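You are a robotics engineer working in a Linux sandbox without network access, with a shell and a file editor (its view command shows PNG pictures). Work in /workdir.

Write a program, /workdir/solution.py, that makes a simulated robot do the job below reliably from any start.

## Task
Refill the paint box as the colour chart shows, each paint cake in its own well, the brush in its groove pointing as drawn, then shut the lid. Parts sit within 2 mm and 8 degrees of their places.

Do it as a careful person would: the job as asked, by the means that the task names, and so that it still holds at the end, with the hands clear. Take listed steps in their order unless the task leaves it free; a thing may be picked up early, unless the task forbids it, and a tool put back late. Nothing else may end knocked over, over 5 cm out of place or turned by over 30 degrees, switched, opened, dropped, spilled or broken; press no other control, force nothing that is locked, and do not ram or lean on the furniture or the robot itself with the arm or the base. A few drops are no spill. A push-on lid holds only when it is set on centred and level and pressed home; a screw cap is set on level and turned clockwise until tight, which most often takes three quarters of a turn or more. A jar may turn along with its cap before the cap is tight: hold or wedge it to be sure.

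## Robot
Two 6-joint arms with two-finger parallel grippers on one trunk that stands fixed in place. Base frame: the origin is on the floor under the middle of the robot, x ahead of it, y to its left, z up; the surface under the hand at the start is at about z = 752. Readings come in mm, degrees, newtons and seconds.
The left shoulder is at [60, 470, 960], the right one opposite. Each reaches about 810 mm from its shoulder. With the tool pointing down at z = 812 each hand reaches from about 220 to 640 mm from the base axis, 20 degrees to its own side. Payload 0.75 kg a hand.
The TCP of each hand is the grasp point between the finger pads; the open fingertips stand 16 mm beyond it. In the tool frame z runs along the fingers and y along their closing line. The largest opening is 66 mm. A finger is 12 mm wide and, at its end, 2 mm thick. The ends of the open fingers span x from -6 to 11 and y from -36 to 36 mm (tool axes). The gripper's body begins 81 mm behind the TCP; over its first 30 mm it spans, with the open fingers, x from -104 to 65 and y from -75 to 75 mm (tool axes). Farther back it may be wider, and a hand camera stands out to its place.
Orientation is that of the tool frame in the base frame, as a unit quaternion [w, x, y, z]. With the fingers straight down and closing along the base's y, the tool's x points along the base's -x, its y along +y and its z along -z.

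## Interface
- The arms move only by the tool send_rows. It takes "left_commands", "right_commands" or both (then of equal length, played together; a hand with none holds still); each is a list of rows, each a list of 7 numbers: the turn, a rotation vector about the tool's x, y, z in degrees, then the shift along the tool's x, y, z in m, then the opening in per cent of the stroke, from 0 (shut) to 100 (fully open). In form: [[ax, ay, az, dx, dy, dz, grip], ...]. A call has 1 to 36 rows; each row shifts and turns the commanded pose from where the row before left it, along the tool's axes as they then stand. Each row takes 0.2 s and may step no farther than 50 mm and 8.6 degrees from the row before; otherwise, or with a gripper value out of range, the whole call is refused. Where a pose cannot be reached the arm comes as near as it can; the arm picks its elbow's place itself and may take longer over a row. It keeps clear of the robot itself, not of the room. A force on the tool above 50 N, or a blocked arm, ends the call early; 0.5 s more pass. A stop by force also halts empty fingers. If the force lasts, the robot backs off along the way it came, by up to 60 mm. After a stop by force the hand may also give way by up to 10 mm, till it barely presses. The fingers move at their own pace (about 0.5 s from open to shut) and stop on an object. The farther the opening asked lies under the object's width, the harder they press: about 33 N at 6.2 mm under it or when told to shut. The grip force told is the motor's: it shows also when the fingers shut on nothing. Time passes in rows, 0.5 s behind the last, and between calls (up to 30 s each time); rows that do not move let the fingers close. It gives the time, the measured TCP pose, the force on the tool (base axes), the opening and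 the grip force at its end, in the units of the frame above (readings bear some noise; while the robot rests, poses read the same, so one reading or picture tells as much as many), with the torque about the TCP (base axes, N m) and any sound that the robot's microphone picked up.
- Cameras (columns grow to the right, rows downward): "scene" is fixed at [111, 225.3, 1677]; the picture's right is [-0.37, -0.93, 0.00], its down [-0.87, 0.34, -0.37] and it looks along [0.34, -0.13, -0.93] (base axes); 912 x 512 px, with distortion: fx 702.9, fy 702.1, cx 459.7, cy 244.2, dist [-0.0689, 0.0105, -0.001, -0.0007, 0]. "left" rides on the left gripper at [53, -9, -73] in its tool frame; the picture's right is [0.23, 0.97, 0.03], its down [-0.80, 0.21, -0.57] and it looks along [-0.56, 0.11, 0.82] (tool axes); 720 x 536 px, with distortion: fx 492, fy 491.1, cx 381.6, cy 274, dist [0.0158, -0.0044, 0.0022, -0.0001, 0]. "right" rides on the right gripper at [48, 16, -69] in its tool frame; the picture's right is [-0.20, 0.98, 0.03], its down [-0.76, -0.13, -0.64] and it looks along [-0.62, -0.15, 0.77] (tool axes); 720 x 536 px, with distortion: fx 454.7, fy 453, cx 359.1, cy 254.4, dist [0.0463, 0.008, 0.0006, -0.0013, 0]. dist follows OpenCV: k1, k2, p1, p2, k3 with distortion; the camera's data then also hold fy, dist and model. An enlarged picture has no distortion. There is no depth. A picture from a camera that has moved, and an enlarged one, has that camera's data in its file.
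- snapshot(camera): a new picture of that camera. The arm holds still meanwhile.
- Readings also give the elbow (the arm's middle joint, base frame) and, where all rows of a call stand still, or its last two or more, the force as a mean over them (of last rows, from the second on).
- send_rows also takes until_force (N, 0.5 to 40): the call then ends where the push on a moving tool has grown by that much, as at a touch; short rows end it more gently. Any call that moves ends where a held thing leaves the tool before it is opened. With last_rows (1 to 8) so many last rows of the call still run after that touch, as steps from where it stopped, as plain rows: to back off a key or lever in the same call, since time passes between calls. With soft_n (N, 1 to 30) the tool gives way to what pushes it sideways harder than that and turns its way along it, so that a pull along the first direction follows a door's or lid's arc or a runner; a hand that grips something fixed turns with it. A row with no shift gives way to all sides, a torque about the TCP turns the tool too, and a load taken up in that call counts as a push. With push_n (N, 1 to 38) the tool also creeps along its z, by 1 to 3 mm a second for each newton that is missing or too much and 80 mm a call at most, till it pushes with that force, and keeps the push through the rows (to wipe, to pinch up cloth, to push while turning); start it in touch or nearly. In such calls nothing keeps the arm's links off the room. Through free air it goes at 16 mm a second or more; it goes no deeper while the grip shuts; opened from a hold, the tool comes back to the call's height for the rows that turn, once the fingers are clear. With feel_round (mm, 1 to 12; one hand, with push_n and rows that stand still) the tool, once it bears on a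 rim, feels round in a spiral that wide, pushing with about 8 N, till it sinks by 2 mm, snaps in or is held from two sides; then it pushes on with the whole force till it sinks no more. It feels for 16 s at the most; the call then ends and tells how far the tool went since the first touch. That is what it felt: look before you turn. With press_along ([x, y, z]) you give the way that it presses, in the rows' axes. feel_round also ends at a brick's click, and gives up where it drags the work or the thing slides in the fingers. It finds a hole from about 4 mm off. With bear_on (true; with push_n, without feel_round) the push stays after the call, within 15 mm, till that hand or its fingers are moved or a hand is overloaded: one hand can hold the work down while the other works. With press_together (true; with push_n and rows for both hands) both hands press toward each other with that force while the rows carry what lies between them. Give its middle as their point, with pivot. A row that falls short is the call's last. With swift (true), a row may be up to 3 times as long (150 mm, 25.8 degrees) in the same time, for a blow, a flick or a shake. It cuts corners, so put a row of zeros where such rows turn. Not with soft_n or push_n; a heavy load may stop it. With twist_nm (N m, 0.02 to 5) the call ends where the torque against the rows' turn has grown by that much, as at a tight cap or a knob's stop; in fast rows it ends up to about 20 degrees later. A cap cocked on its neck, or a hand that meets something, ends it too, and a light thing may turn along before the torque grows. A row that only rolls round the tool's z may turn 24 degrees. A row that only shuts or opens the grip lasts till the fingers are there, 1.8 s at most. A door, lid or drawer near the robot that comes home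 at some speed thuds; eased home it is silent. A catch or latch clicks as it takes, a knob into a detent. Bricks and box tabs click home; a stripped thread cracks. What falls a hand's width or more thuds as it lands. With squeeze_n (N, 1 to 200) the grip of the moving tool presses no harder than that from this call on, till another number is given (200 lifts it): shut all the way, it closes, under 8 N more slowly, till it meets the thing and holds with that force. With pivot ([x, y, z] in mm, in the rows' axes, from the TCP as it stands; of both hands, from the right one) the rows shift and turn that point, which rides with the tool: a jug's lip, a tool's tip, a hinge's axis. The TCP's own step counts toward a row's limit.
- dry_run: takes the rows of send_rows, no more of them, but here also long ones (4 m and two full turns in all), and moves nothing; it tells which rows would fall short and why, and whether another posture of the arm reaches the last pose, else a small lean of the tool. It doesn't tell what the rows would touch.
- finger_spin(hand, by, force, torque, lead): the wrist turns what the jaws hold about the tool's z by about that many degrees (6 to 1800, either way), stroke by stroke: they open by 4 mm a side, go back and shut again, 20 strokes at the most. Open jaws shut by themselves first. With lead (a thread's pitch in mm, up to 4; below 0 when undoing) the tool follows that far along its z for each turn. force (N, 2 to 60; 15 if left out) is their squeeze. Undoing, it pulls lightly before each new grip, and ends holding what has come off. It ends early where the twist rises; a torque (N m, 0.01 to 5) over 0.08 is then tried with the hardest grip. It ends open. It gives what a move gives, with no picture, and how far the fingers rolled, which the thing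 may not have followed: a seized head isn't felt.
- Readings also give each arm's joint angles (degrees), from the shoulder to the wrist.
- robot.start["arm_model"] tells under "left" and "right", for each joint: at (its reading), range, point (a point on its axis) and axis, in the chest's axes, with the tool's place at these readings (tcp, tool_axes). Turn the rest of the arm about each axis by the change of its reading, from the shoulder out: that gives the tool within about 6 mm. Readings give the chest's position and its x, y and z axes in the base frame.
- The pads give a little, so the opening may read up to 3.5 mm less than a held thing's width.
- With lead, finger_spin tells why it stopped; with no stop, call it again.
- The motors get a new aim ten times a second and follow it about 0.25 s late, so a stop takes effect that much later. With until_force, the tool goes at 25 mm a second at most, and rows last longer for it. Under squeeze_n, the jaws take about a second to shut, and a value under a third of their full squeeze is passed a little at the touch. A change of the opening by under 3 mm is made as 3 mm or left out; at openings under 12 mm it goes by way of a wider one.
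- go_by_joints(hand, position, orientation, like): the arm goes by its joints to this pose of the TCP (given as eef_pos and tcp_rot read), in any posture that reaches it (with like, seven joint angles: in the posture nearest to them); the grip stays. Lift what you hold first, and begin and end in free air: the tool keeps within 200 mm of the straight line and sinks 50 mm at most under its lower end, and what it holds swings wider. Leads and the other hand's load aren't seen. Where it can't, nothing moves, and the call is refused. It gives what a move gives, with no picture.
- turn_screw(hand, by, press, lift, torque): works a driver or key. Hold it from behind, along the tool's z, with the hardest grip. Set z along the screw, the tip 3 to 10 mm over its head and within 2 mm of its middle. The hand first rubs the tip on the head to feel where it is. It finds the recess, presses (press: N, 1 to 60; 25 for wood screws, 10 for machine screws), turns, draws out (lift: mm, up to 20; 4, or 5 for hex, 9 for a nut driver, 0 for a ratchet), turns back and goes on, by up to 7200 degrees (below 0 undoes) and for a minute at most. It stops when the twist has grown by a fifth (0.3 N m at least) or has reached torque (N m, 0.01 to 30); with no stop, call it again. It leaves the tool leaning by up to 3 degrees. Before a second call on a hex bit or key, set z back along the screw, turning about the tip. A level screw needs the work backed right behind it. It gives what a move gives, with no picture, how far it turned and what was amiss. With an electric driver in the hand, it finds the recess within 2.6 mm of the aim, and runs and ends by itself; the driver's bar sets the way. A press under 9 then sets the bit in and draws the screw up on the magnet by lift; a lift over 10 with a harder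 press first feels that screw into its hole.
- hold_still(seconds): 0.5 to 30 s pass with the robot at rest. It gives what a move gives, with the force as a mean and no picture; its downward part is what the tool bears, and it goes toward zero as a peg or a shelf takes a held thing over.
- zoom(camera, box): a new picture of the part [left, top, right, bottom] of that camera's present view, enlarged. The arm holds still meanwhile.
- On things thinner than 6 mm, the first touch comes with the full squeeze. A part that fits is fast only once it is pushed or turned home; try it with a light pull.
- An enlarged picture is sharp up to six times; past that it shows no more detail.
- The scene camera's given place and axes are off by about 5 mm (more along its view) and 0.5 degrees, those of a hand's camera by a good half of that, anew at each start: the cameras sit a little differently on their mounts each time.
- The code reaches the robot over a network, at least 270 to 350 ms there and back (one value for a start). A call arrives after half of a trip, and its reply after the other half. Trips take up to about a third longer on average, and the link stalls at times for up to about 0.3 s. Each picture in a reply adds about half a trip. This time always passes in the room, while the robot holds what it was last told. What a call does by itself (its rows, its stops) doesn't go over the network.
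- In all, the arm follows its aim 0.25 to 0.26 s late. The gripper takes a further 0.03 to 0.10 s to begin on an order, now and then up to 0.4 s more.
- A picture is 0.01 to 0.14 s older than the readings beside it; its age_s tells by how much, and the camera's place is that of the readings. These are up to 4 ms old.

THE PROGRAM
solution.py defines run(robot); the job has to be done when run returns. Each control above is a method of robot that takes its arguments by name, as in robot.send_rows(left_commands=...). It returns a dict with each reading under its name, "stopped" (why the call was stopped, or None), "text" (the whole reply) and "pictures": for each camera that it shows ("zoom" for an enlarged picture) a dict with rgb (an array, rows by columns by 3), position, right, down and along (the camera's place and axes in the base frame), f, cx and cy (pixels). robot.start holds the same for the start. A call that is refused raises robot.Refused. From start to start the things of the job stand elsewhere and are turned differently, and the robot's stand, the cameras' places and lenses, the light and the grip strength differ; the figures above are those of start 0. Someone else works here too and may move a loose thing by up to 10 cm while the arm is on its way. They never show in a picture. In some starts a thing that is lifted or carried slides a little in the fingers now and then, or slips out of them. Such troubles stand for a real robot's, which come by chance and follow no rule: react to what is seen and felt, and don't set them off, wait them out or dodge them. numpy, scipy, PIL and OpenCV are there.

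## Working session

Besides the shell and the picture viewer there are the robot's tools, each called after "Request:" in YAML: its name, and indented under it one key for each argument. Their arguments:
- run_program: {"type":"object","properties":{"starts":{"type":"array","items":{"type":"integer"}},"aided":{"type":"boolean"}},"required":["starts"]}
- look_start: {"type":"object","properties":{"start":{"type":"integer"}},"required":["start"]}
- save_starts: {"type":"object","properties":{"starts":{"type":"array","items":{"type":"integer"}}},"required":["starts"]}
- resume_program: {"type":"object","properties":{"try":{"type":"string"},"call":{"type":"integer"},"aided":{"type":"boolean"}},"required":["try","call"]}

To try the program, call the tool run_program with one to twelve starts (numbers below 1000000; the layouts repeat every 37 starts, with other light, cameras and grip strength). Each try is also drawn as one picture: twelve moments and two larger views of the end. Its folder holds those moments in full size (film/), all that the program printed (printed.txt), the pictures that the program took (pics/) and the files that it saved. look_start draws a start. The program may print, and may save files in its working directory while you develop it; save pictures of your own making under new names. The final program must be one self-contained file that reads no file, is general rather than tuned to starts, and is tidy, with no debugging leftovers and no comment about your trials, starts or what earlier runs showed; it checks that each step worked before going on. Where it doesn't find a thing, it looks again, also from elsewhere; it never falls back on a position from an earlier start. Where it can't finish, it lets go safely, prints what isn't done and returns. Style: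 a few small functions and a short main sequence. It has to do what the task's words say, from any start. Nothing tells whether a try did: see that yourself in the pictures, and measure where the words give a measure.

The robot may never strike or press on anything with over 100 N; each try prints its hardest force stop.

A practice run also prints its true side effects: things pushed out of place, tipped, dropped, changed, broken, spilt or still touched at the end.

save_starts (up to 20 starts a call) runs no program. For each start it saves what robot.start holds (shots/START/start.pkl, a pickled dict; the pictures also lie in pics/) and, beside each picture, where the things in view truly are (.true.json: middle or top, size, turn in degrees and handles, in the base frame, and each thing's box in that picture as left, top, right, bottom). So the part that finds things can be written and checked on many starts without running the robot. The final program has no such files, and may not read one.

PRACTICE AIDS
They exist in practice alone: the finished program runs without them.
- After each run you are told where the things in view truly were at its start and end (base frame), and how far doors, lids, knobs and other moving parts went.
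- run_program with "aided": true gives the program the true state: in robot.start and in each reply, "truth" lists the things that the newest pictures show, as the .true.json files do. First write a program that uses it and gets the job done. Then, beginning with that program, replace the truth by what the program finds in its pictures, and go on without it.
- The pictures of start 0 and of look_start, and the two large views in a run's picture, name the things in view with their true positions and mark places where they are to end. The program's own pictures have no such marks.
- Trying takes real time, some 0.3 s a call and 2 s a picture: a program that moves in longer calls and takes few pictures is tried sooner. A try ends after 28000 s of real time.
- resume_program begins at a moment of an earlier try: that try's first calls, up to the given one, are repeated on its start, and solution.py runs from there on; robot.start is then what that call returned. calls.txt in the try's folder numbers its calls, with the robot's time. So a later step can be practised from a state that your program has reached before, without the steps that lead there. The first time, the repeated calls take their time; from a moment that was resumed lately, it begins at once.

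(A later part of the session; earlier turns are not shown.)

```bash
cd /workdir && ls && ls dev src && wc -l src/*.py && cat src/base.py
```

```text
ba0.pkl
dev
mont.py
obs.pkl
pics
runs
shots
solution.py
src
start0
t1.py
t10.py
t11.py
t11b.py
t12.py
t13.py
t14.py
t15.py
t16.py
t17.py
t18.py
t19.py
t2.py
t20.py
t21.py
t22.py
t23.py
t24.py
t25.py
t25b.py
t26.py
t27.py
t28.py
t29.py
t3.py
t30.py
t31.py
t32.py
t33.py
t34.py
t35.py
t36.py
t37.py
t38.py
t39.py
t4.py
t40.py
t41.py
t42.py
t43.py
t5.py
t6.py
t7.py
t8.py
t9.py
tab.py
v
dev:
__pycache__
boxfit.py
cam.py
crop.py
dbg.py
drv_full.py
drv_full021.py
drv_lid.py
ed.py
events.py
h.py
kin.py
plot.py
rec.py
run.py
src_021
src_025
vis.py
vis2.py

src:
__pycache__
base.py
job.py
look.py
plan.py
see.py
  423 src/base.py
  270 src/job.py
  202 src/look.py
  230 src/plan.py
  326 src/see.py
 1451 total
import collections
import contextlib
import copy
import functools
import itertools

import cv2
import numpy as np
from numpy import radians as rad
from numpy.linalg import inv, norm
from scipy.ndimage import gaussian_filter1d
from scipy.optimize import linear_sum_assignment
from scipy.spatial.transform import Rotation

# ---------------------------------------------------------------- geometry

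X, Y, Z = np.eye(3)
from dbg import note, show


def shift(x=0.0, y=0.0, z=0.0):
    pose = np.eye(4)
    pose[:3, 3] = x, y, z
    return pose


def turn(vector):
    pose = np.eye(4)
    pose[:3, :3] = cv2.Rodrigues(np.asarray(vector, float))[0]
    return pose


def motion(vector):
    """The pose for a rotation vector followed by three shifts."""
    return shift(*vector[3:6]) @ turn(vector[:3])


def rotation_of(pose):
    return Rotation.from_matrix(pose[:3, :3]).as_rotvec()


def error_of(pose):
    """Three shifts and three turns in degrees."""
    return np.r_[pose[:3, 3], np.degrees(rotation_of(pose))]


def heading(pose):
    return np.arctan2(pose[1, 0], pose[0, 0])


def levelled(pose):
    return shift(*pose[:3, 3]) @ turn(Z * heading(pose))


def apply(pose, points):
    return np.asarray(points) @ pose[:3, :3].T + pose[:3, 3]


def unit(vectors):
    return vectors / (norm(vectors, axis=-1, keepdims=True) + 1e-12)


def wrap(angle, period=2 * np.pi):
    return (angle + period / 2) % period - period / 2


def grid(*axes):
    return np.array(list(itertools.product(*axes)), float)


def rectangle(x, y, width, height, z=0.0):
    """Four sides, anticlockwise."""
    corners = [(x + i * width / 2, y + j * height / 2, z) for i, j in ((-1, -1), (1, -1), (1, 1), (-1, 1))]
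    return list(zip(corners, corners[1:] + corners[:1]))


def edges_of(segments, spacing, trim):
    """Rows of a point and a direction, spread along line segments."""
    rows = []
    for a, b in np.array(segments, float):
        length, way = norm(b - a), unit(b - a)
        count = max(2, int((length - 2 * trim) / spacing) + 1)
        rows += [np.r_[a + way * t, way] for t in np.linspace(trim, length - trim, count)]
    return np.array(rows)


class Block:
    """A cuboid between two corners given in the frame of a pose."""

    def __init__(self, pose, low, high):
        self.corners = apply(pose, grid(*zip(low, high)))
        self.to_middle, self.half = shift(*-np.add(low, high) / 2) @ inv(pose), np.subtract(high, low) / 2

    def distances(self, points):
        beyond = abs(apply(self.to_middle, points)) - self.half
        return norm(np.maximum(beyond, 0), axis=-1) + np.minimum(beyond.max(-1), 0)


def clearance(blocks, points):
    return min([block.distances(points).min() for block in blocks], default=np.inf)


def robust_fit(misses, x, spread, widths):
    """Gauss-Newton steps that discount misses beyond each width in turn; x is expected within its spread of 0."""
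    for width in widths:
        miss = misses(x)
        slopes = np.stack([(misses(x + step) - miss) / 1e-4 for step in np.eye(len(x)) * 1e-4], 1)
        weighted = slopes.T / (4 * (width**2 + miss**2))
        x = x - np.linalg.solve(weighted @ slopes + np.diag(1 / spread**2), weighted @ miss + x / spread**2)
    return x


# ---------------------------------------------------------------- the robot

UPPER_ARM, FOREARM, HAND, ELBOW_BEND = 305.85, 300.0, 199.75, rad(11.227)
SAG, FRICTION = rad([0, 0.70, 0.55, 0, 0.08, 0]), rad([0.33, 0.47, 0.50, 0.04, 0.05, 0.30])
OPEN, STRETCH = 66.0, 602.0
PLATFORM = Block(np.eye(4), (-400, -700, 700), (176, 700, 842))
FINGERTIP = np.array([2.8, 0.0, 16.0])
# Cross sections of a finger: z, then the limits in x and in y (y from the finger's inner tip).
FINGER = [(16, (-2.1, 7.74), (-0.08, 1.96)), (-20, (-15.0, 15.0), (3.5, 17.7)), (-50, (-25.5, 25), (6, 29))]


class Trouble(Exception):
    """A step did not work out."""


def finger_sections(opening, side):
    return [(grid(xs, ys, [z]) + Y * opening / 2) * [1, side, 1] for z, xs, ys in FINGER]


class Arm:
    """One arm. Its poses are true ones: the readings corrected by the calibrated joint offsets."""

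    def __init__(self, robot, side):
        self.robot, self.side = robot, side
        self.sign = 1 if side == "left" else -1
        self.shoulder = np.array([60.0, 470.0 * self.sign, 959.95])
        self.offset = np.zeros(6)
        self.trim = np.zeros((3, 6))
        self.opening = OPEN
        self.aim = None
        self.floor = 0.0
        self.heard = set()
        self.white = np.full(3, 170.0)
        self.held, self.load = None, np.zeros((0, 3))
        self.read(robot.start)
        self.given_mount = inv(self.forward(self.joints)) @ camera_pose(robot.start["pictures"][side])
        self.mount = self.given_mount

    def forward(self, q):
        swing = turn(Z * q[0])
        elbow = self.shoulder + (swing @ turn(Y * (q[1] + ELBOW_BEND)))[:3, 2] * UPPER_ARM
        wrist = shift(*elbow) @ swing @ turn(Y * (q[1] + q[2])) @ shift(z=FOREARM)
        return wrist @ turn(Z * q[3]) @ turn(Y * q[4]) @ turn(Z * q[5]) @ shift(z=HAND)

    def reach(self, pose):
        return apply(pose, -Z * HAND) - self.shoulder

    def solve(self, pose):
        w = self.reach(pose)
        bend = np.arccos(np.clip((w @ w - UPPER_ARM**2 - FOREARM**2) / (2 * UPPER_ARM * FOREARM), -1, 1))
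        lift = np.arctan2(norm(w[:2]), w[2]) - np.arctan2(FOREARM * np.sin(bend), UPPER_ARM + FOREARM * np.cos(bend))
        swing = np.arctan2(w[1], w[0])
        r = (turn(Z * swing) @ turn(Y * (lift + bend))).T @ pose
        return np.array([swing, lift - ELBOW_BEND, bend + ELBOW_BEND, np.arctan2(r[1, 2], r[0, 2]),
                         np.arccos(np.clip(r[2, 2], -1, 1)), np.arctan2(r[2, 1], -r[2, 0])])

    def read(self, reply):
        self.reply = reply
        mirror = np.array([-self.sign, 1, 1, -self.sign, 1, -self.sign])
        q = rad(np.delete(reply[self.side + "_joint angles"], 2)) * mirror
        # The tool's position is read more finely than the angles.
        slopes = np.array([(self.forward(q + step) - self.forward(q))[:3, 3] / 1e-4 for step in np.eye(6) * 1e-4]).T
        self.joints = q + np.linalg.pinv(slopes) @ (reply[self.side + "_eef_pos"] - self.forward(q)[:3, 3])
        self.width = float(reply[self.side + "_grip_width"])

    @property
    def pose(self):
        return self.forward(self.joints + self.offset)

    def lead(self, q, way):
        """How far the aim must lead joints that move this way (-1, 0 or 1 each), against sag and friction."""
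        elbow_load = np.sin(q[1] + q[2])
        load = np.array([1, np.sin(q[1] + ELBOW_BEND) + elbow_load, elbow_load, 1, 1, 1])
        return (FRICTION * way - SAG) * load + self.trim[way + 1, range(6)]

    def anchor(self):
        """Give the arm an absolute aim, from which rows can be counted."""
        aim = self.forward(self.joints + self.lead(self.joints, np.zeros(6, int)))
        quaternion = np.roll(Rotation.from_matrix(aim[:3, :3]).as_quat(), 1)
        self.read(self.robot.go_by_joints(hand=self.side, position=aim[:3, 3].tolist(), orientation=quaternion.tolist(),
                                          like=[float(a) for a in self.reply[self.side + "_joint angles"]]))
        self.aim = aim

    def send(self, steps, **options):
        rows = [np.r_[np.degrees(rotation_of(step)), step[:3, 3] / 1000, np.clip(self.opening / OPEN * 100, 0, 100)].tolist()
                for step in steps]
        for first in range(0, len(rows), 36):
            self.read(self.robot.send_rows(**{self.side + "_commands": rows[first:first + 36]}, **options))
            self.heard.add(self.reply.get("heard"))
            if self.reply["stopped"]:
                self.aim = None
                raise Trouble(f"the {self.side} arm was stopped: {self.reply['stopped']}")

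    def within_reach(self, pose):
        """The pose, drawn level towards the shoulder if the arm is too short for it."""
        reach = self.reach(pose)
        return shift(*-max(0, norm(reach[:2]) - np.sqrt(STRETCH**2 - reach[2] ** 2)) * unit(reach[:2])) @ pose

    def between(self, a, b, part):
        """Joints on the straight way between two poses; the wrist rolls evenly and within its range."""
        roll = self.solve(a)[5] * (1 - part) + self.solve(b)[5] * part
        pose = a * (1 - part) + b * part
        pose[:3, 2] = unit(pose[:3, 2])
        return np.r_[self.solve(self.within_reach(pose))[:5], roll]

    def leg(self, a, b, speed):
        """Joints for each row from pose a to pose b, slowing down at the end."""
        parts = np.linspace(0, 1, 9)
        poses = [self.forward(self.between(a, b, part)) for part in parts]
        steps = [inv(p) @ q for p, q in zip(poses, poses[1:])]
        rows = np.cumsum([0] + [max(norm(s[:3, 3]) / 38, norm(rotation_of(s)) / rad(6.3)) / speed for s in steps])
        to_go = np.r_[0, 0.04, 0.15, 0.4, np.arange(1, rows[-1])]
        return [self.between(a, b, np.interp(rows[-1] - d, rows, parts)) for d in to_go[::-1] if d <= rows[-1]]

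    def drive(self, path):
        """Follow true joint angles, aiming ahead of them by the sag and the friction."""
        if self.aim is None:
            self.anchor()
        path = np.array(path) - self.offset
        last, way, steps = self.joints, np.zeros(6, int), []
        for q in path:
            moved = abs(q - last) > rad(0.04)
            way, last = np.where(moved, np.sign(q - last), way).astype(int), np.where(moved, q, last)
            aim = self.forward(q + self.lead(q, way))
            step = error_of(inv(self.aim) @ aim)
            for rows in range(int(max(norm(step[:3]) / 48, norm(step[3:]) / 8.3)) + 1, 0, -1):
                step = error_of(inv(self.aim) @ aim) / rows
                steps.append(shift(*step[:3]) @ turn(rad(step[3:])))
                self.aim = self.aim @ steps[-1]
        self.send(steps)
        if abs(path[-1] - self.joints).max() > rad(0.9):
            note("   re-anchor", np.degrees(path[-1] - self.joints))
            self.aim = None
        else:
            self.trim[way + 1, range(6)] += 0.12 * abs(way) * np.clip(path[-1] - self.joints, -rad(0.3), rad(0.3))

    def move(self, *poses, speed=1.0):
        stops = [self.pose, *poses]
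        self.drive([q for a, b in zip(stops, stops[1:]) for q in self.leg(a, b, speed)])

    def lower(self, goal, frame=np.eye(4), play=np.inf):
        """Come down on a pose, and again while a frame that rides with the tool is off by more than the play.

        Coming from above takes up the joints' friction, so that a press from there goes straight down.
        """
        beyond = np.zeros(3)
        for attempt in range(10):
            self.move(shift(*beyond + 8 * Z) @ goal, shift(*beyond) @ goal, speed=0.4)
            miss = error_of(inv(goal @ frame) @ self.pose @ frame)
            note("   settle", miss)
            if (abs(miss[:3]) < play).all() or (self.pose - goal)[2, 3] > 4:
                return
            beyond += (goal - self.pose)[:3, 3] / (attempt + 6)

    def press(self, force=2.5, slide=np.zeros(3)):
        """Creep straight down until the hand bears on something with this force, above the joints' friction."""
        for _ in range(3):
            height, axes = self.pose[2, 3], self.pose[:3, :3]
            rows = 6 + int(norm(slide) / 3)
            self.send([shift(*slide @ axes / rows)] * rows, push_n=force, press_along=(-self.forward(self.joints)[2, :3]).tolist())
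            self.aim = None
            note("   press", height - self.pose[2, 3], np.array(self.reply[self.side + "_ft_force"]), self.width)
            if self.reply[self.side + "_ft_force"][2] > 5 or height - self.pose[2, 3] < 7:
                return
    def grip(self, opening, **options):
        self.opening = opening
        self.send([np.eye(4)] * 2, **options)

    def release(self, opening):
        self.held, self.load = None, np.zeros((0, 3))
        self.grip(opening)

    def lift(self, height):
        self.move(shift(z=height) @ self.pose, speed=0.5)

    def fingertips(self):
        return apply(self.pose, np.vstack([finger_sections(self.width, side)[0] for side in (1, -1)]))

    def look(self):
        return Picture(self, self.robot.snapshot(camera=self.side)["pictures"][self.side])


# ---------------------------------------------------------------- pictures

def camera_pose(data):
    axes = Rotation.from_matrix(np.c_[data["right"], data["down"], data["along"]])
    return motion(np.r_[axes.as_rotvec(), data["position"]])


def smooth(image, sigma):
    """Gaussian blur that passes over hidden (NaN) pixels and keeps them hidden."""
    seen = np.isfinite(image).astype(np.float32)
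    return cv2.GaussianBlur(np.nan_to_num(image), (0, 0), sigma) / (cv2.GaussianBlur(seen, (0, 0), sigma) + 1e-6) + 0 * image


class Picture:
    """An undistorted hand camera picture. What the fingers hide reads as NaN."""

    def __init__(self, arm, data):
        self.arm, self.width = arm, arm.width
        self.joints = arm.solve(camera_pose(data) @ inv(arm.given_mount))
        self.f = data["f"]
        self.lens = np.array([[data["f"], 0, data["cx"]], [0, data.get("fy", data["f"]), data["cy"]], [0, 0, 1.0]])
        maps = cv2.initUndistortRectifyMap(self.lens, np.array(data.get("dist", np.zeros(5)), float), None, self.lens,
                                           data["rgb"].shape[1::-1], cv2.CV_32FC1)
        self.rgb = cv2.remap(data["rgb"], *maps, cv2.INTER_CUBIC, borderMode=cv2.BORDER_REPLICATE)
        self.hide_fingers()
        if len(arm.load):
            self.hide(apply(inv(arm.mount), arm.load))

    @property
    def tool(self):
        return self.arm.forward(self.joints + self.arm.offset)

    @property
    def pose(self):
        return self.tool @ self.arm.mount

    def pixels(self, points):
        """Where points of the camera's frame lie in the picture."""
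        return (points / np.maximum(points[..., 2:], 1e-3)) @ self.lens[:2].T

    def hide(self, points, margin=5):
        hull = cv2.convexHull(np.clip(self.pixels(points), -9999, 9999).round().astype(np.int32))
        cv2.fillConvexPoly(self.hidden, hull, 1)
        cv2.polylines(self.hidden, [hull], True, 1, margin)
        self.cache = {}

    def hide_fingers(self):
        self.hidden = np.zeros(self.rgb.shape[:2], np.uint8)
        for side in (1, -1):
            sections = apply(inv(self.arm.mount), finger_sections(self.width, side))
            for pair in zip(sections, sections[1:]):
                self.hide(np.vstack(pair))

    def hues(self):
        """The same picture without its light and shade."""
        other, logs = copy.copy(self), np.log(cv2.GaussianBlur(np.float32(self.rgb), (0, 0), 0.6) + 6)
        other.rgb, other.cache = 128 + 100 * (logs - logs.mean(2, keepdims=True)), {}
        return other

    def image(self, blur):
        if blur not in self.cache:
            self.cache[blur] = cv2.GaussianBlur(self.rgb.astype(np.float32), (0, 0), blur)
            self.cache[blur][self.hidden > 0] = np.nan
        return self.cache[blur]

    def at(self, pixels, blur=0.7):
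        where = np.clip(pixels, -9, 9999).astype(np.float32).reshape(-1, pixels.shape[-2], 2)
        colours = cv2.remap(self.image(blur), where, None, cv2.INTER_LINEAR, borderValue=(np.nan,) * 3)
        return colours.reshape(*pixels.shape[:-1], 3)

    def colours(self, pose, points, blur=1.5):
        return self.at(self.pixels(apply(inv(self.pose) @ pose, points)), blur)

    def flat(self, plane, size, step):
        """The x-y plane of a pose seen square on, with its origin in the middle."""
        w, h = int(size[0] / step), int(size[1] / step)
        to_camera = (inv(self.pose) @ plane)[:3, [0, 1, 3]] @ [[step, 0, step * (1 - w) / 2], [0, step, step * (1 - h) / 2], [0, 0, 1]]
        flat = cv2.warpPerspective(self.image(0.7 if step < 2 else 1.5), self.lens @ to_camera, (w, h),
                                   flags=cv2.INTER_LINEAR | cv2.WARP_INVERSE_MAP, borderValue=(np.nan,) * 3)
        flat[np.add.outer(np.arange(h) * to_camera[2, 1], np.arange(w) * to_camera[2, 0]) + to_camera[2, 2] < 20] = np.nan
        return flat

    def find_edges(self, view, edges, reach, signed):
        """Search across each model edge for the steepest step (from dark on its left to light, if signed)."""
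        points = apply(view, edges[:, :3])
        start = self.pixels(points)
        across = unit(self.pixels(apply(view, edges[:, :3] + 0.1 * edges[:, 3:])) - start)[:, ::-1] * [-1, 1]
        span = np.maximum(reach * self.f / np.maximum(points[:, 2], 20), 2.5)
        offsets = np.linspace(-1, 1, 31) * span[:, None]
        profile = self.at(start[:, None] + across[:, None] * offsets[..., None], 0.7 if np.median(span) < 12 else 1.5)
        slope = np.gradient(profile, axis=1) / (span[:, None, None] / 15)
        slope = slope.mean(2) if signed else np.sqrt((slope**2).mean(2))
        seen = np.isfinite(slope).all(1)
        slope = gaussian_filter1d(np.nan_to_num(slope), np.clip(8 / np.median(span), 0.6, 3), axis=1)
        peak = slope.argmax(1)
        found = seen & (peak > 0) & (peak < 30) & (slope.max(1) > 2)
        rows, peak = np.arange(len(peak)), np.clip(peak, 1, 29)
        a, b, c = slope[rows, peak - 1], slope[rows, peak], slope[rows, peak + 1]
        offset = offsets[rows, peak] + span / 15 * np.clip((a - c) / (2 * (a - 2 * b + c) - 1e-9), -1, 1)
        return start + across * offset[:, None], across, seen, found

    def slide(self, pose, edges, moves, gap=0.5):
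        """Of small moves (rows of a rotation vector and shifts), the one that lays the edges on the most colour steps."""
        view = inv(self.pose) @ pose
        start = self.pixels(apply(view, edges[:, :3]))
        across = unit(self.pixels(apply(view, edges[:, :3] + 0.1 * edges[:, 3:])) - start)[:, ::-1] * [-1, 1]
        across *= max(1, gap * self.f / max(view[2, 3], 20))
        points = edges[:, :3] @ Rotation.from_rotvec(-moves[:, :3]).as_matrix() + moves[:, None, 3:]
        pixels = self.pixels(apply(view, points))
        steps = norm(self.at(pixels + across) - self.at(pixels - across), axis=2)
        return pose @ motion(moves[np.nan_to_num(steps / (steps + 15), nan=0.4).sum(1).argmax()])

    def fit(self, pose, edges, reaches, freedom=(10, 10, 10, 50, 50, 50), signed=True, tolerance=0.7):
        """Fit a model's edges to the picture; freedom is how far it may turn (degrees) and shift.

        Returns the pose and the shares of the edges that match and that are in view but do not.
        """
        view, change = inv(self.pose) @ pose, np.zeros(6)
        spread = np.r_[rad(freedom[:3]), freedom[3:]]
        scale = self.f / max(np.median(apply(view, edges[:, :3])[:, 2]), 20)
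        for reach in reaches:
            pixels, across, seen, found = self.find_edges(view @ motion(change), edges, reach, signed)

            def misses(change):
                return ((self.pixels(apply(view @ motion(change), edges[found, :3])) - pixels[found]) * across[found]).sum(1)

            change = robust_fit(misses, change, spread, np.maximum(0.35, reach * scale * np.array([0.3, 0.2, 0.15, 0.1, 0.1])))
        matched = (abs(misses(change)) < tolerance).sum() / len(edges)
        return pose @ motion(change), matched, seen.mean() - matched
```

```bash
cd /workdir && cat src/job.py
```

```text
from look import *

# ---------------------------------------------------------------- handling

SQUEEZE = 25


def track(scene, part, picture, span, depth):
    """Bring a lying part's pose up to date."""
    part.pose[2, 3] = scene.table + picture.arm.floor + part.size[2] / 2
    pose, matched, missed = fit_part(part, picture, part.pose, span, depth)
    note("  track", error_of(inv(part.pose) @ pose)[[0, 1, 2, 5]], matched, missed, mismatch(part, colour_of(part, picture, pose)), stands_out(part, picture, pose))
    show("track", picture, (pose, outline(part, picture, pose)), scene=scene, part=part)
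    if matched < max(0.15, 0.5 * missed) or stands_out(part, picture, pose) < 0.08:
        raise Trouble(f"{part.name} is not where it was")
    part.pose = pose


def feel_table(scene, part, arm, grasp):
    """Set the open fingers down on the table on either side of a part, and note its height."""
    for _ in range(2):
        travel(scene, arm, shift(z=14 - part.bare) @ part.pose @ grasp)
        track(scene, part, arm.look(), 5, 0.3)
        arm.lower(shift(z=4.5 - part.bare) @ part.pose @ grasp, inv(grasp), np.array([2, 2, 3]))
        arm.press()
        felt = arm.fingertips()[:, 2].min() - scene.table - 0.4
        note("  felt", felt, arm.floor, error_of(inv(part.pose) @ arm.pose @ inv(grasp)))
        if felt < arm.floor + 4.5:
            arm.floor = felt
            return
    raise Trouble(f"the fingers did not get down beside {part.name}")


def take(scene, part, way):
    """Pick a part up, with as much of it left bare below the fingertips as it needs."""
    arm, grasp, box = way.arm, inv(part.pose) @ way.pose @ way.hold, scene.box
    arm.opening = max(way.opening, 40)
    hover(scene, arm, part.pose @ grasp)
    picture, arm.opening = arm.look(), way.opening
    track(scene, part, picture, 9, 1)
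    if follow_box(scene, picture) and norm((scene.box - box)[:2, 3]) > 12:
        raise Trouble("the paint box has moved")
    scene.box = box
    feel_table(scene, part, arm, grasp)
    for _ in range(6):
        track(scene, part, arm.look(), 4, 0.1)
        if part.bare:
            arm.lower(part.pose @ grasp, inv(grasp), np.array([1.6, 1.6, 0.8]))
        arm.grip(0, squeeze_n=SQUEEZE)
        if abs(arm.width - way.span + 0.5) > 2:
            break
        before = arm.pose
        arm.press()
        part.pose[:2, 3] += (arm.pose - before)[:2, 3]
        held = shift(*(inv(arm.pose) @ part.pose - inv(way.hold))[:3, 3] * [1, 0, 1]) @ inv(way.hold)
        note("  shut", arm.width, way.span, error_of(way.hold @ held)[:3], (arm.pose - before)[:3, 3])
        if not part.bare or (abs((way.hold @ held)[:3, 3]) < (2.5, 2.5, 1.1)).all():
            arm.held, arm.load = held, Block(held, -part.size / 2, part.size / 2).corners
            arm.lift(30)
            arm.held = in_hand(scene, part, arm.look(), held)
            return
        part.pose, grasp = levelled(arm.pose @ held), inv(levelled(arm.pose @ inv(way.hold))) @ arm.pose
        arm.grip(way.opening)
    raise Trouble(f"{part.name} was not gripped")


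def in_hand(scene, part, picture, held):
    """Where a part sits between the fingers."""
    picture = part.shown(picture)
    picture.hide_fingers()
    pose, along = picture.tool @ held, np.round(unit(held[0, :3] * [1, 1, 0]))
    edges = outline(part, picture, pose)
    slid = picture.slide(pose, edges, np.outer(np.arange(-2.1, 2.2, 0.3), np.r_[0, 0, 0, along]))
    fitted, matched, missed = picture.fit(slid, edges, (1.0, 0.8, 0.6), (0.2, 0.2, 1, 0.7, 0.7, 0.05), signed=False, tolerance=1.0)
    note("  held", error_of(inv(pose) @ fitted), matched, missed, picture.width)
    show("held", picture, (fitted, edges), (pose, edges[::3]), scene=scene, part=part)
    return inv(picture.tool) @ fitted


def sight_seat(scene, part, arm, seat, held):
    """How far the camera shows a held part from a pose in the box, in the box's axes."""
    picture, before = arm.look(), scene.box
    if not follow_box(scene, picture) or norm((scene.box - before)[:3, 3]) > 12:
        raise Trouble("the paint box has moved")
    in_hand(scene, part, picture, held)
    miss = error_of(inv(scene.box @ shift(*seat[:3, 3])) @ picture.tool @ held @ inv(turn(rotation_of(seat))))
    note("  miss", miss)
    return miss


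def insert(scene, part, arm, seat):
    """Lower a part into its place until the fingertips stand on the tray, and let go."""
    seat = shift(z=2.4 - Block(seat, -part.size / 2, part.size / 2).corners[:, 2].min()) @ seat
    hover(scene, arm, scene.box @ seat @ inv(arm.held))
    sight_seat(scene, part, arm, seat, arm.held)
    travel(scene, arm, shift(z=9) @ scene.box @ seat @ inv(arm.held))
    sight_seat(scene, part, arm, seat, arm.held)
    for attempt in range(8):
        arm.lower(scene.box @ seat @ inv(arm.held), arm.held @ inv(turn(rotation_of(seat))), part.play)
        if (abs(sight_seat(scene, part, arm, seat, arm.held)[[0, 1, 5]]) < np.r_[part.play[:2] + 0.15, 1.2] * 1.1**attempt).all():
            arm.press()
            miss = sight_seat(scene, part, arm, seat, arm.held)
            height = apply(inv(scene.box), arm.fingertips())[:, 2].min()
            note("  PRESSED", miss[:3], height, apply(inv(arm.pose @ arm.held), arm.fingertips())[:, 2].min() + part.size[2] / 2)
            if miss[2] < -2.4 - 0.45 * part.bare + (0 if part.bare else 1.3) and height < 1.3 and (abs(miss[:2]) < part.slack).all():
                return arm.release(max(arm.width + 5, 12.5))
    raise Trouble(f"{part.name} could not be lined up")


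def check_seat(scene, part, arm):
    """Feel with the shut fingers that a part which was just let go lies flush with the tray."""
    pose = arm.pose
    arm.lift(14)
    picture = arm.look()
    show("after", picture, scene=scene, part=part)
    arm.grip(0)
    arm.lower(shift(z=6) @ pose)
    arm.press()
    height = (arm.pose - pose)[2, 3]
    note("  FLUSH", height, arm.width, (arm.pose - pose)[:2, 3])
    if arm.width > 3 or abs(height) > 2.4:
        raise Trouble(f"{part.name} did not sink into its place")
    part.done = True
    if isinstance(part, Cake):
        scene.well_colours[part.well] = 0.9 * part.colour
    arm.lift(30)


def put_down(scene, part, way):
    arm, goal = way.arm, shift(z=way.arm.floor) @ way.pose @ inv(way.arm.held)
    travel(scene, arm, shift(z=25) @ goal)
    arm.lower(shift(z=4) @ goal)
    arm.press()
    part.pose = levelled(arm.pose @ arm.held)
    arm.release(arm.width + 12)
    arm.lift(30)


def make_room(scene, cost_in):
    """Slide the box a little with the fingertips on its tray, if that makes the next step less awkward."""
    find_box(scene, nearest_arm(scene, scene.box[:3, 3]))
    slide = plan_room(scene, cost_in)
    note("ROOM", slide)
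    if slide is None:
        return
    middle, tall = scene.box[:3, 3], tall_things(scene)
    cost, arm, pose = plan_press(scene, (middle, middle + slide), (tall, tall[:-len(LID)]))
    if cost < np.inf:
        arm.opening = 0
        travel(scene, arm, shift(z=20) @ pose)
        arm.lower(shift(z=4) @ pose)
        arm.press()
        arm.press(slide=slide)
        arm.lift(30)
        scene.box = shift(*slide) @ scene.box
        find_box(scene, arm)
        note("  slid", scene.box[:3, 3] - middle)


def recover(scene, part, way):
    """After a mishap: put a part that is still held back on the table, or else count it as missing."""
    arm = way.arm
    for _ in range(3):
        if arm.held is not None and arm.width > way.span - 2.5:
            with contextlib.suppress(Trouble):
                arm.lift(40)
                find_box(scene, arm)
                return put_down(scene, part, plan_rest(scene, part, way.kind))
    part.pose, part.last_seen = None, arm.pose[:3, 3]
    arm.release(arm.width + 8)
    arm.lift(40)
    arm.opening = OPEN
    find_box(scene, nearest_arm(scene, scene.box[:3, 3]))


def carry(scene, part):
    """Take a part to its place in the box, or to a spot from which that is easier."""
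    cost, taking, putting, home = plan_carry(scene, part)
    note("CARRY", part.name, cost, taking.arm.side, taking.span, np.degrees(taking.kind[2]), home, error_of(inv(part.pose) @ taking.pose)[3:], taking.cost, putting.cost)
    if cost > 12:
        make_room(scene, lambda moved: sum(min(way.cost for way in ways.values()) for ways in takes_and_puts(moved, part)))
        cost, taking, putting, home = plan_carry(scene, part)
    if cost == np.inf:
        return
    seat = inv(scene.box) @ putting.pose
    try:
        take(scene, part, taking)
        if home:
            insert(scene, part, taking.arm, seat)
            check_seat(scene, part, taking.arm)
        else:
            put_down(scene, part, putting)
    except Trouble as trouble:
        print(f"Trying again: {trouble}")
        note("TROUBLE", trouble)
        show("trouble", taking.arm.look(), scene=scene, part=part)
        recover(scene, part, taking)


def fill(scene, parts):
    """Bring parts of one kind into the box, the nearest first."""
    tries = collections.Counter()
    while todo := [part for part in parts if not part.done and tries[part] < 6]:
        missing = [part for part in todo if part.pose is None]
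        if missing:
            search(scene, [part for part in parts if not part.done])
            tries.update(3 * [part for part in missing if part.pose is None])
        else:
            part = min(todo, key=lambda part: (tries[part] // 2, norm((part.pose - scene.box)[:3, 3])))
            tries[part] += 1
            carry(scene, part)


def lower_lid(scene):
    """Lead the lid down between the open fingers, and look whether it is down."""
    for _ in range(4):
        make_room(scene, lambda moved: plan_sweep(moved)[0])
        box, (cost, arm, poses) = scene.box, plan_sweep(scene)
        note("SWEEP", cost)
        if cost == np.inf:
            continue
        arm.opening = SWEEP_OPENING
        travel(scene, arm, shift(z=45) @ poses[0])
        follow_box(scene, arm.look())
        if norm((scene.box - box)[:2, 3]) < 8:
            arm.lower(poses[0])
            for half in np.array_split(poses, 6):
                arm.drive([arm.solve(pose) for pose in half])
            arm.lift(60)
            if find_lid(scene, arm):
                scene.lid = 0.0
                return
            raise Trouble("dev")
    raise Trouble("the lid could not be lowered")


def latch_lid(scene):
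    """Press on the lid behind its catch, harder each time, until it clicks."""
    for force, distance in ((16, 68), (28, 68), (38, 70), (38, 78)):
        top = apply(scene.lid_frame(0), np.array([0, distance, -5.7]) * scene.scale)
        _, arm, pose = plan_press(scene, [top], [tall_things(scene)[:-len(LID)]])
        arm.opening = 0
        travel(scene, arm, shift(z=30) @ pose)
        arm.lower(shift(z=7) @ pose)
        arm.press(force)
        note("  pressed", force, arm.heard, (arm.pose - pose)[:3, 3])
        arm.lift(40)
        arm.opening = OPEN
        if find_lid(scene, arm) and any("click" in str(other.heard) for other in scene.arms):
            return
    raise Trouble("the lid did not click shut")


def run(robot):
    scene = Scene(robot)
    try:
        survey(scene)
        cakes, brush = scene.parts[:-1], scene.parts[-1:]
        find_parts(scene, brush, scene.pictures)
        find_parts(scene, cakes, scene.pictures)
        fill(scene, cakes)
        fill(scene, brush)
        if not all(part.done for part in scene.parts):
            raise Trouble("the lid stays open without " + ", ".join(part.name for part in scene.parts if not part.done))
        lower_lid(scene)
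        latch_lid(scene)
    except (Trouble, robot.Refused) as trouble:
        print(f"Not done: {trouble}")
    if scene.busy is not None:
        park(scene, scene.busy)
```

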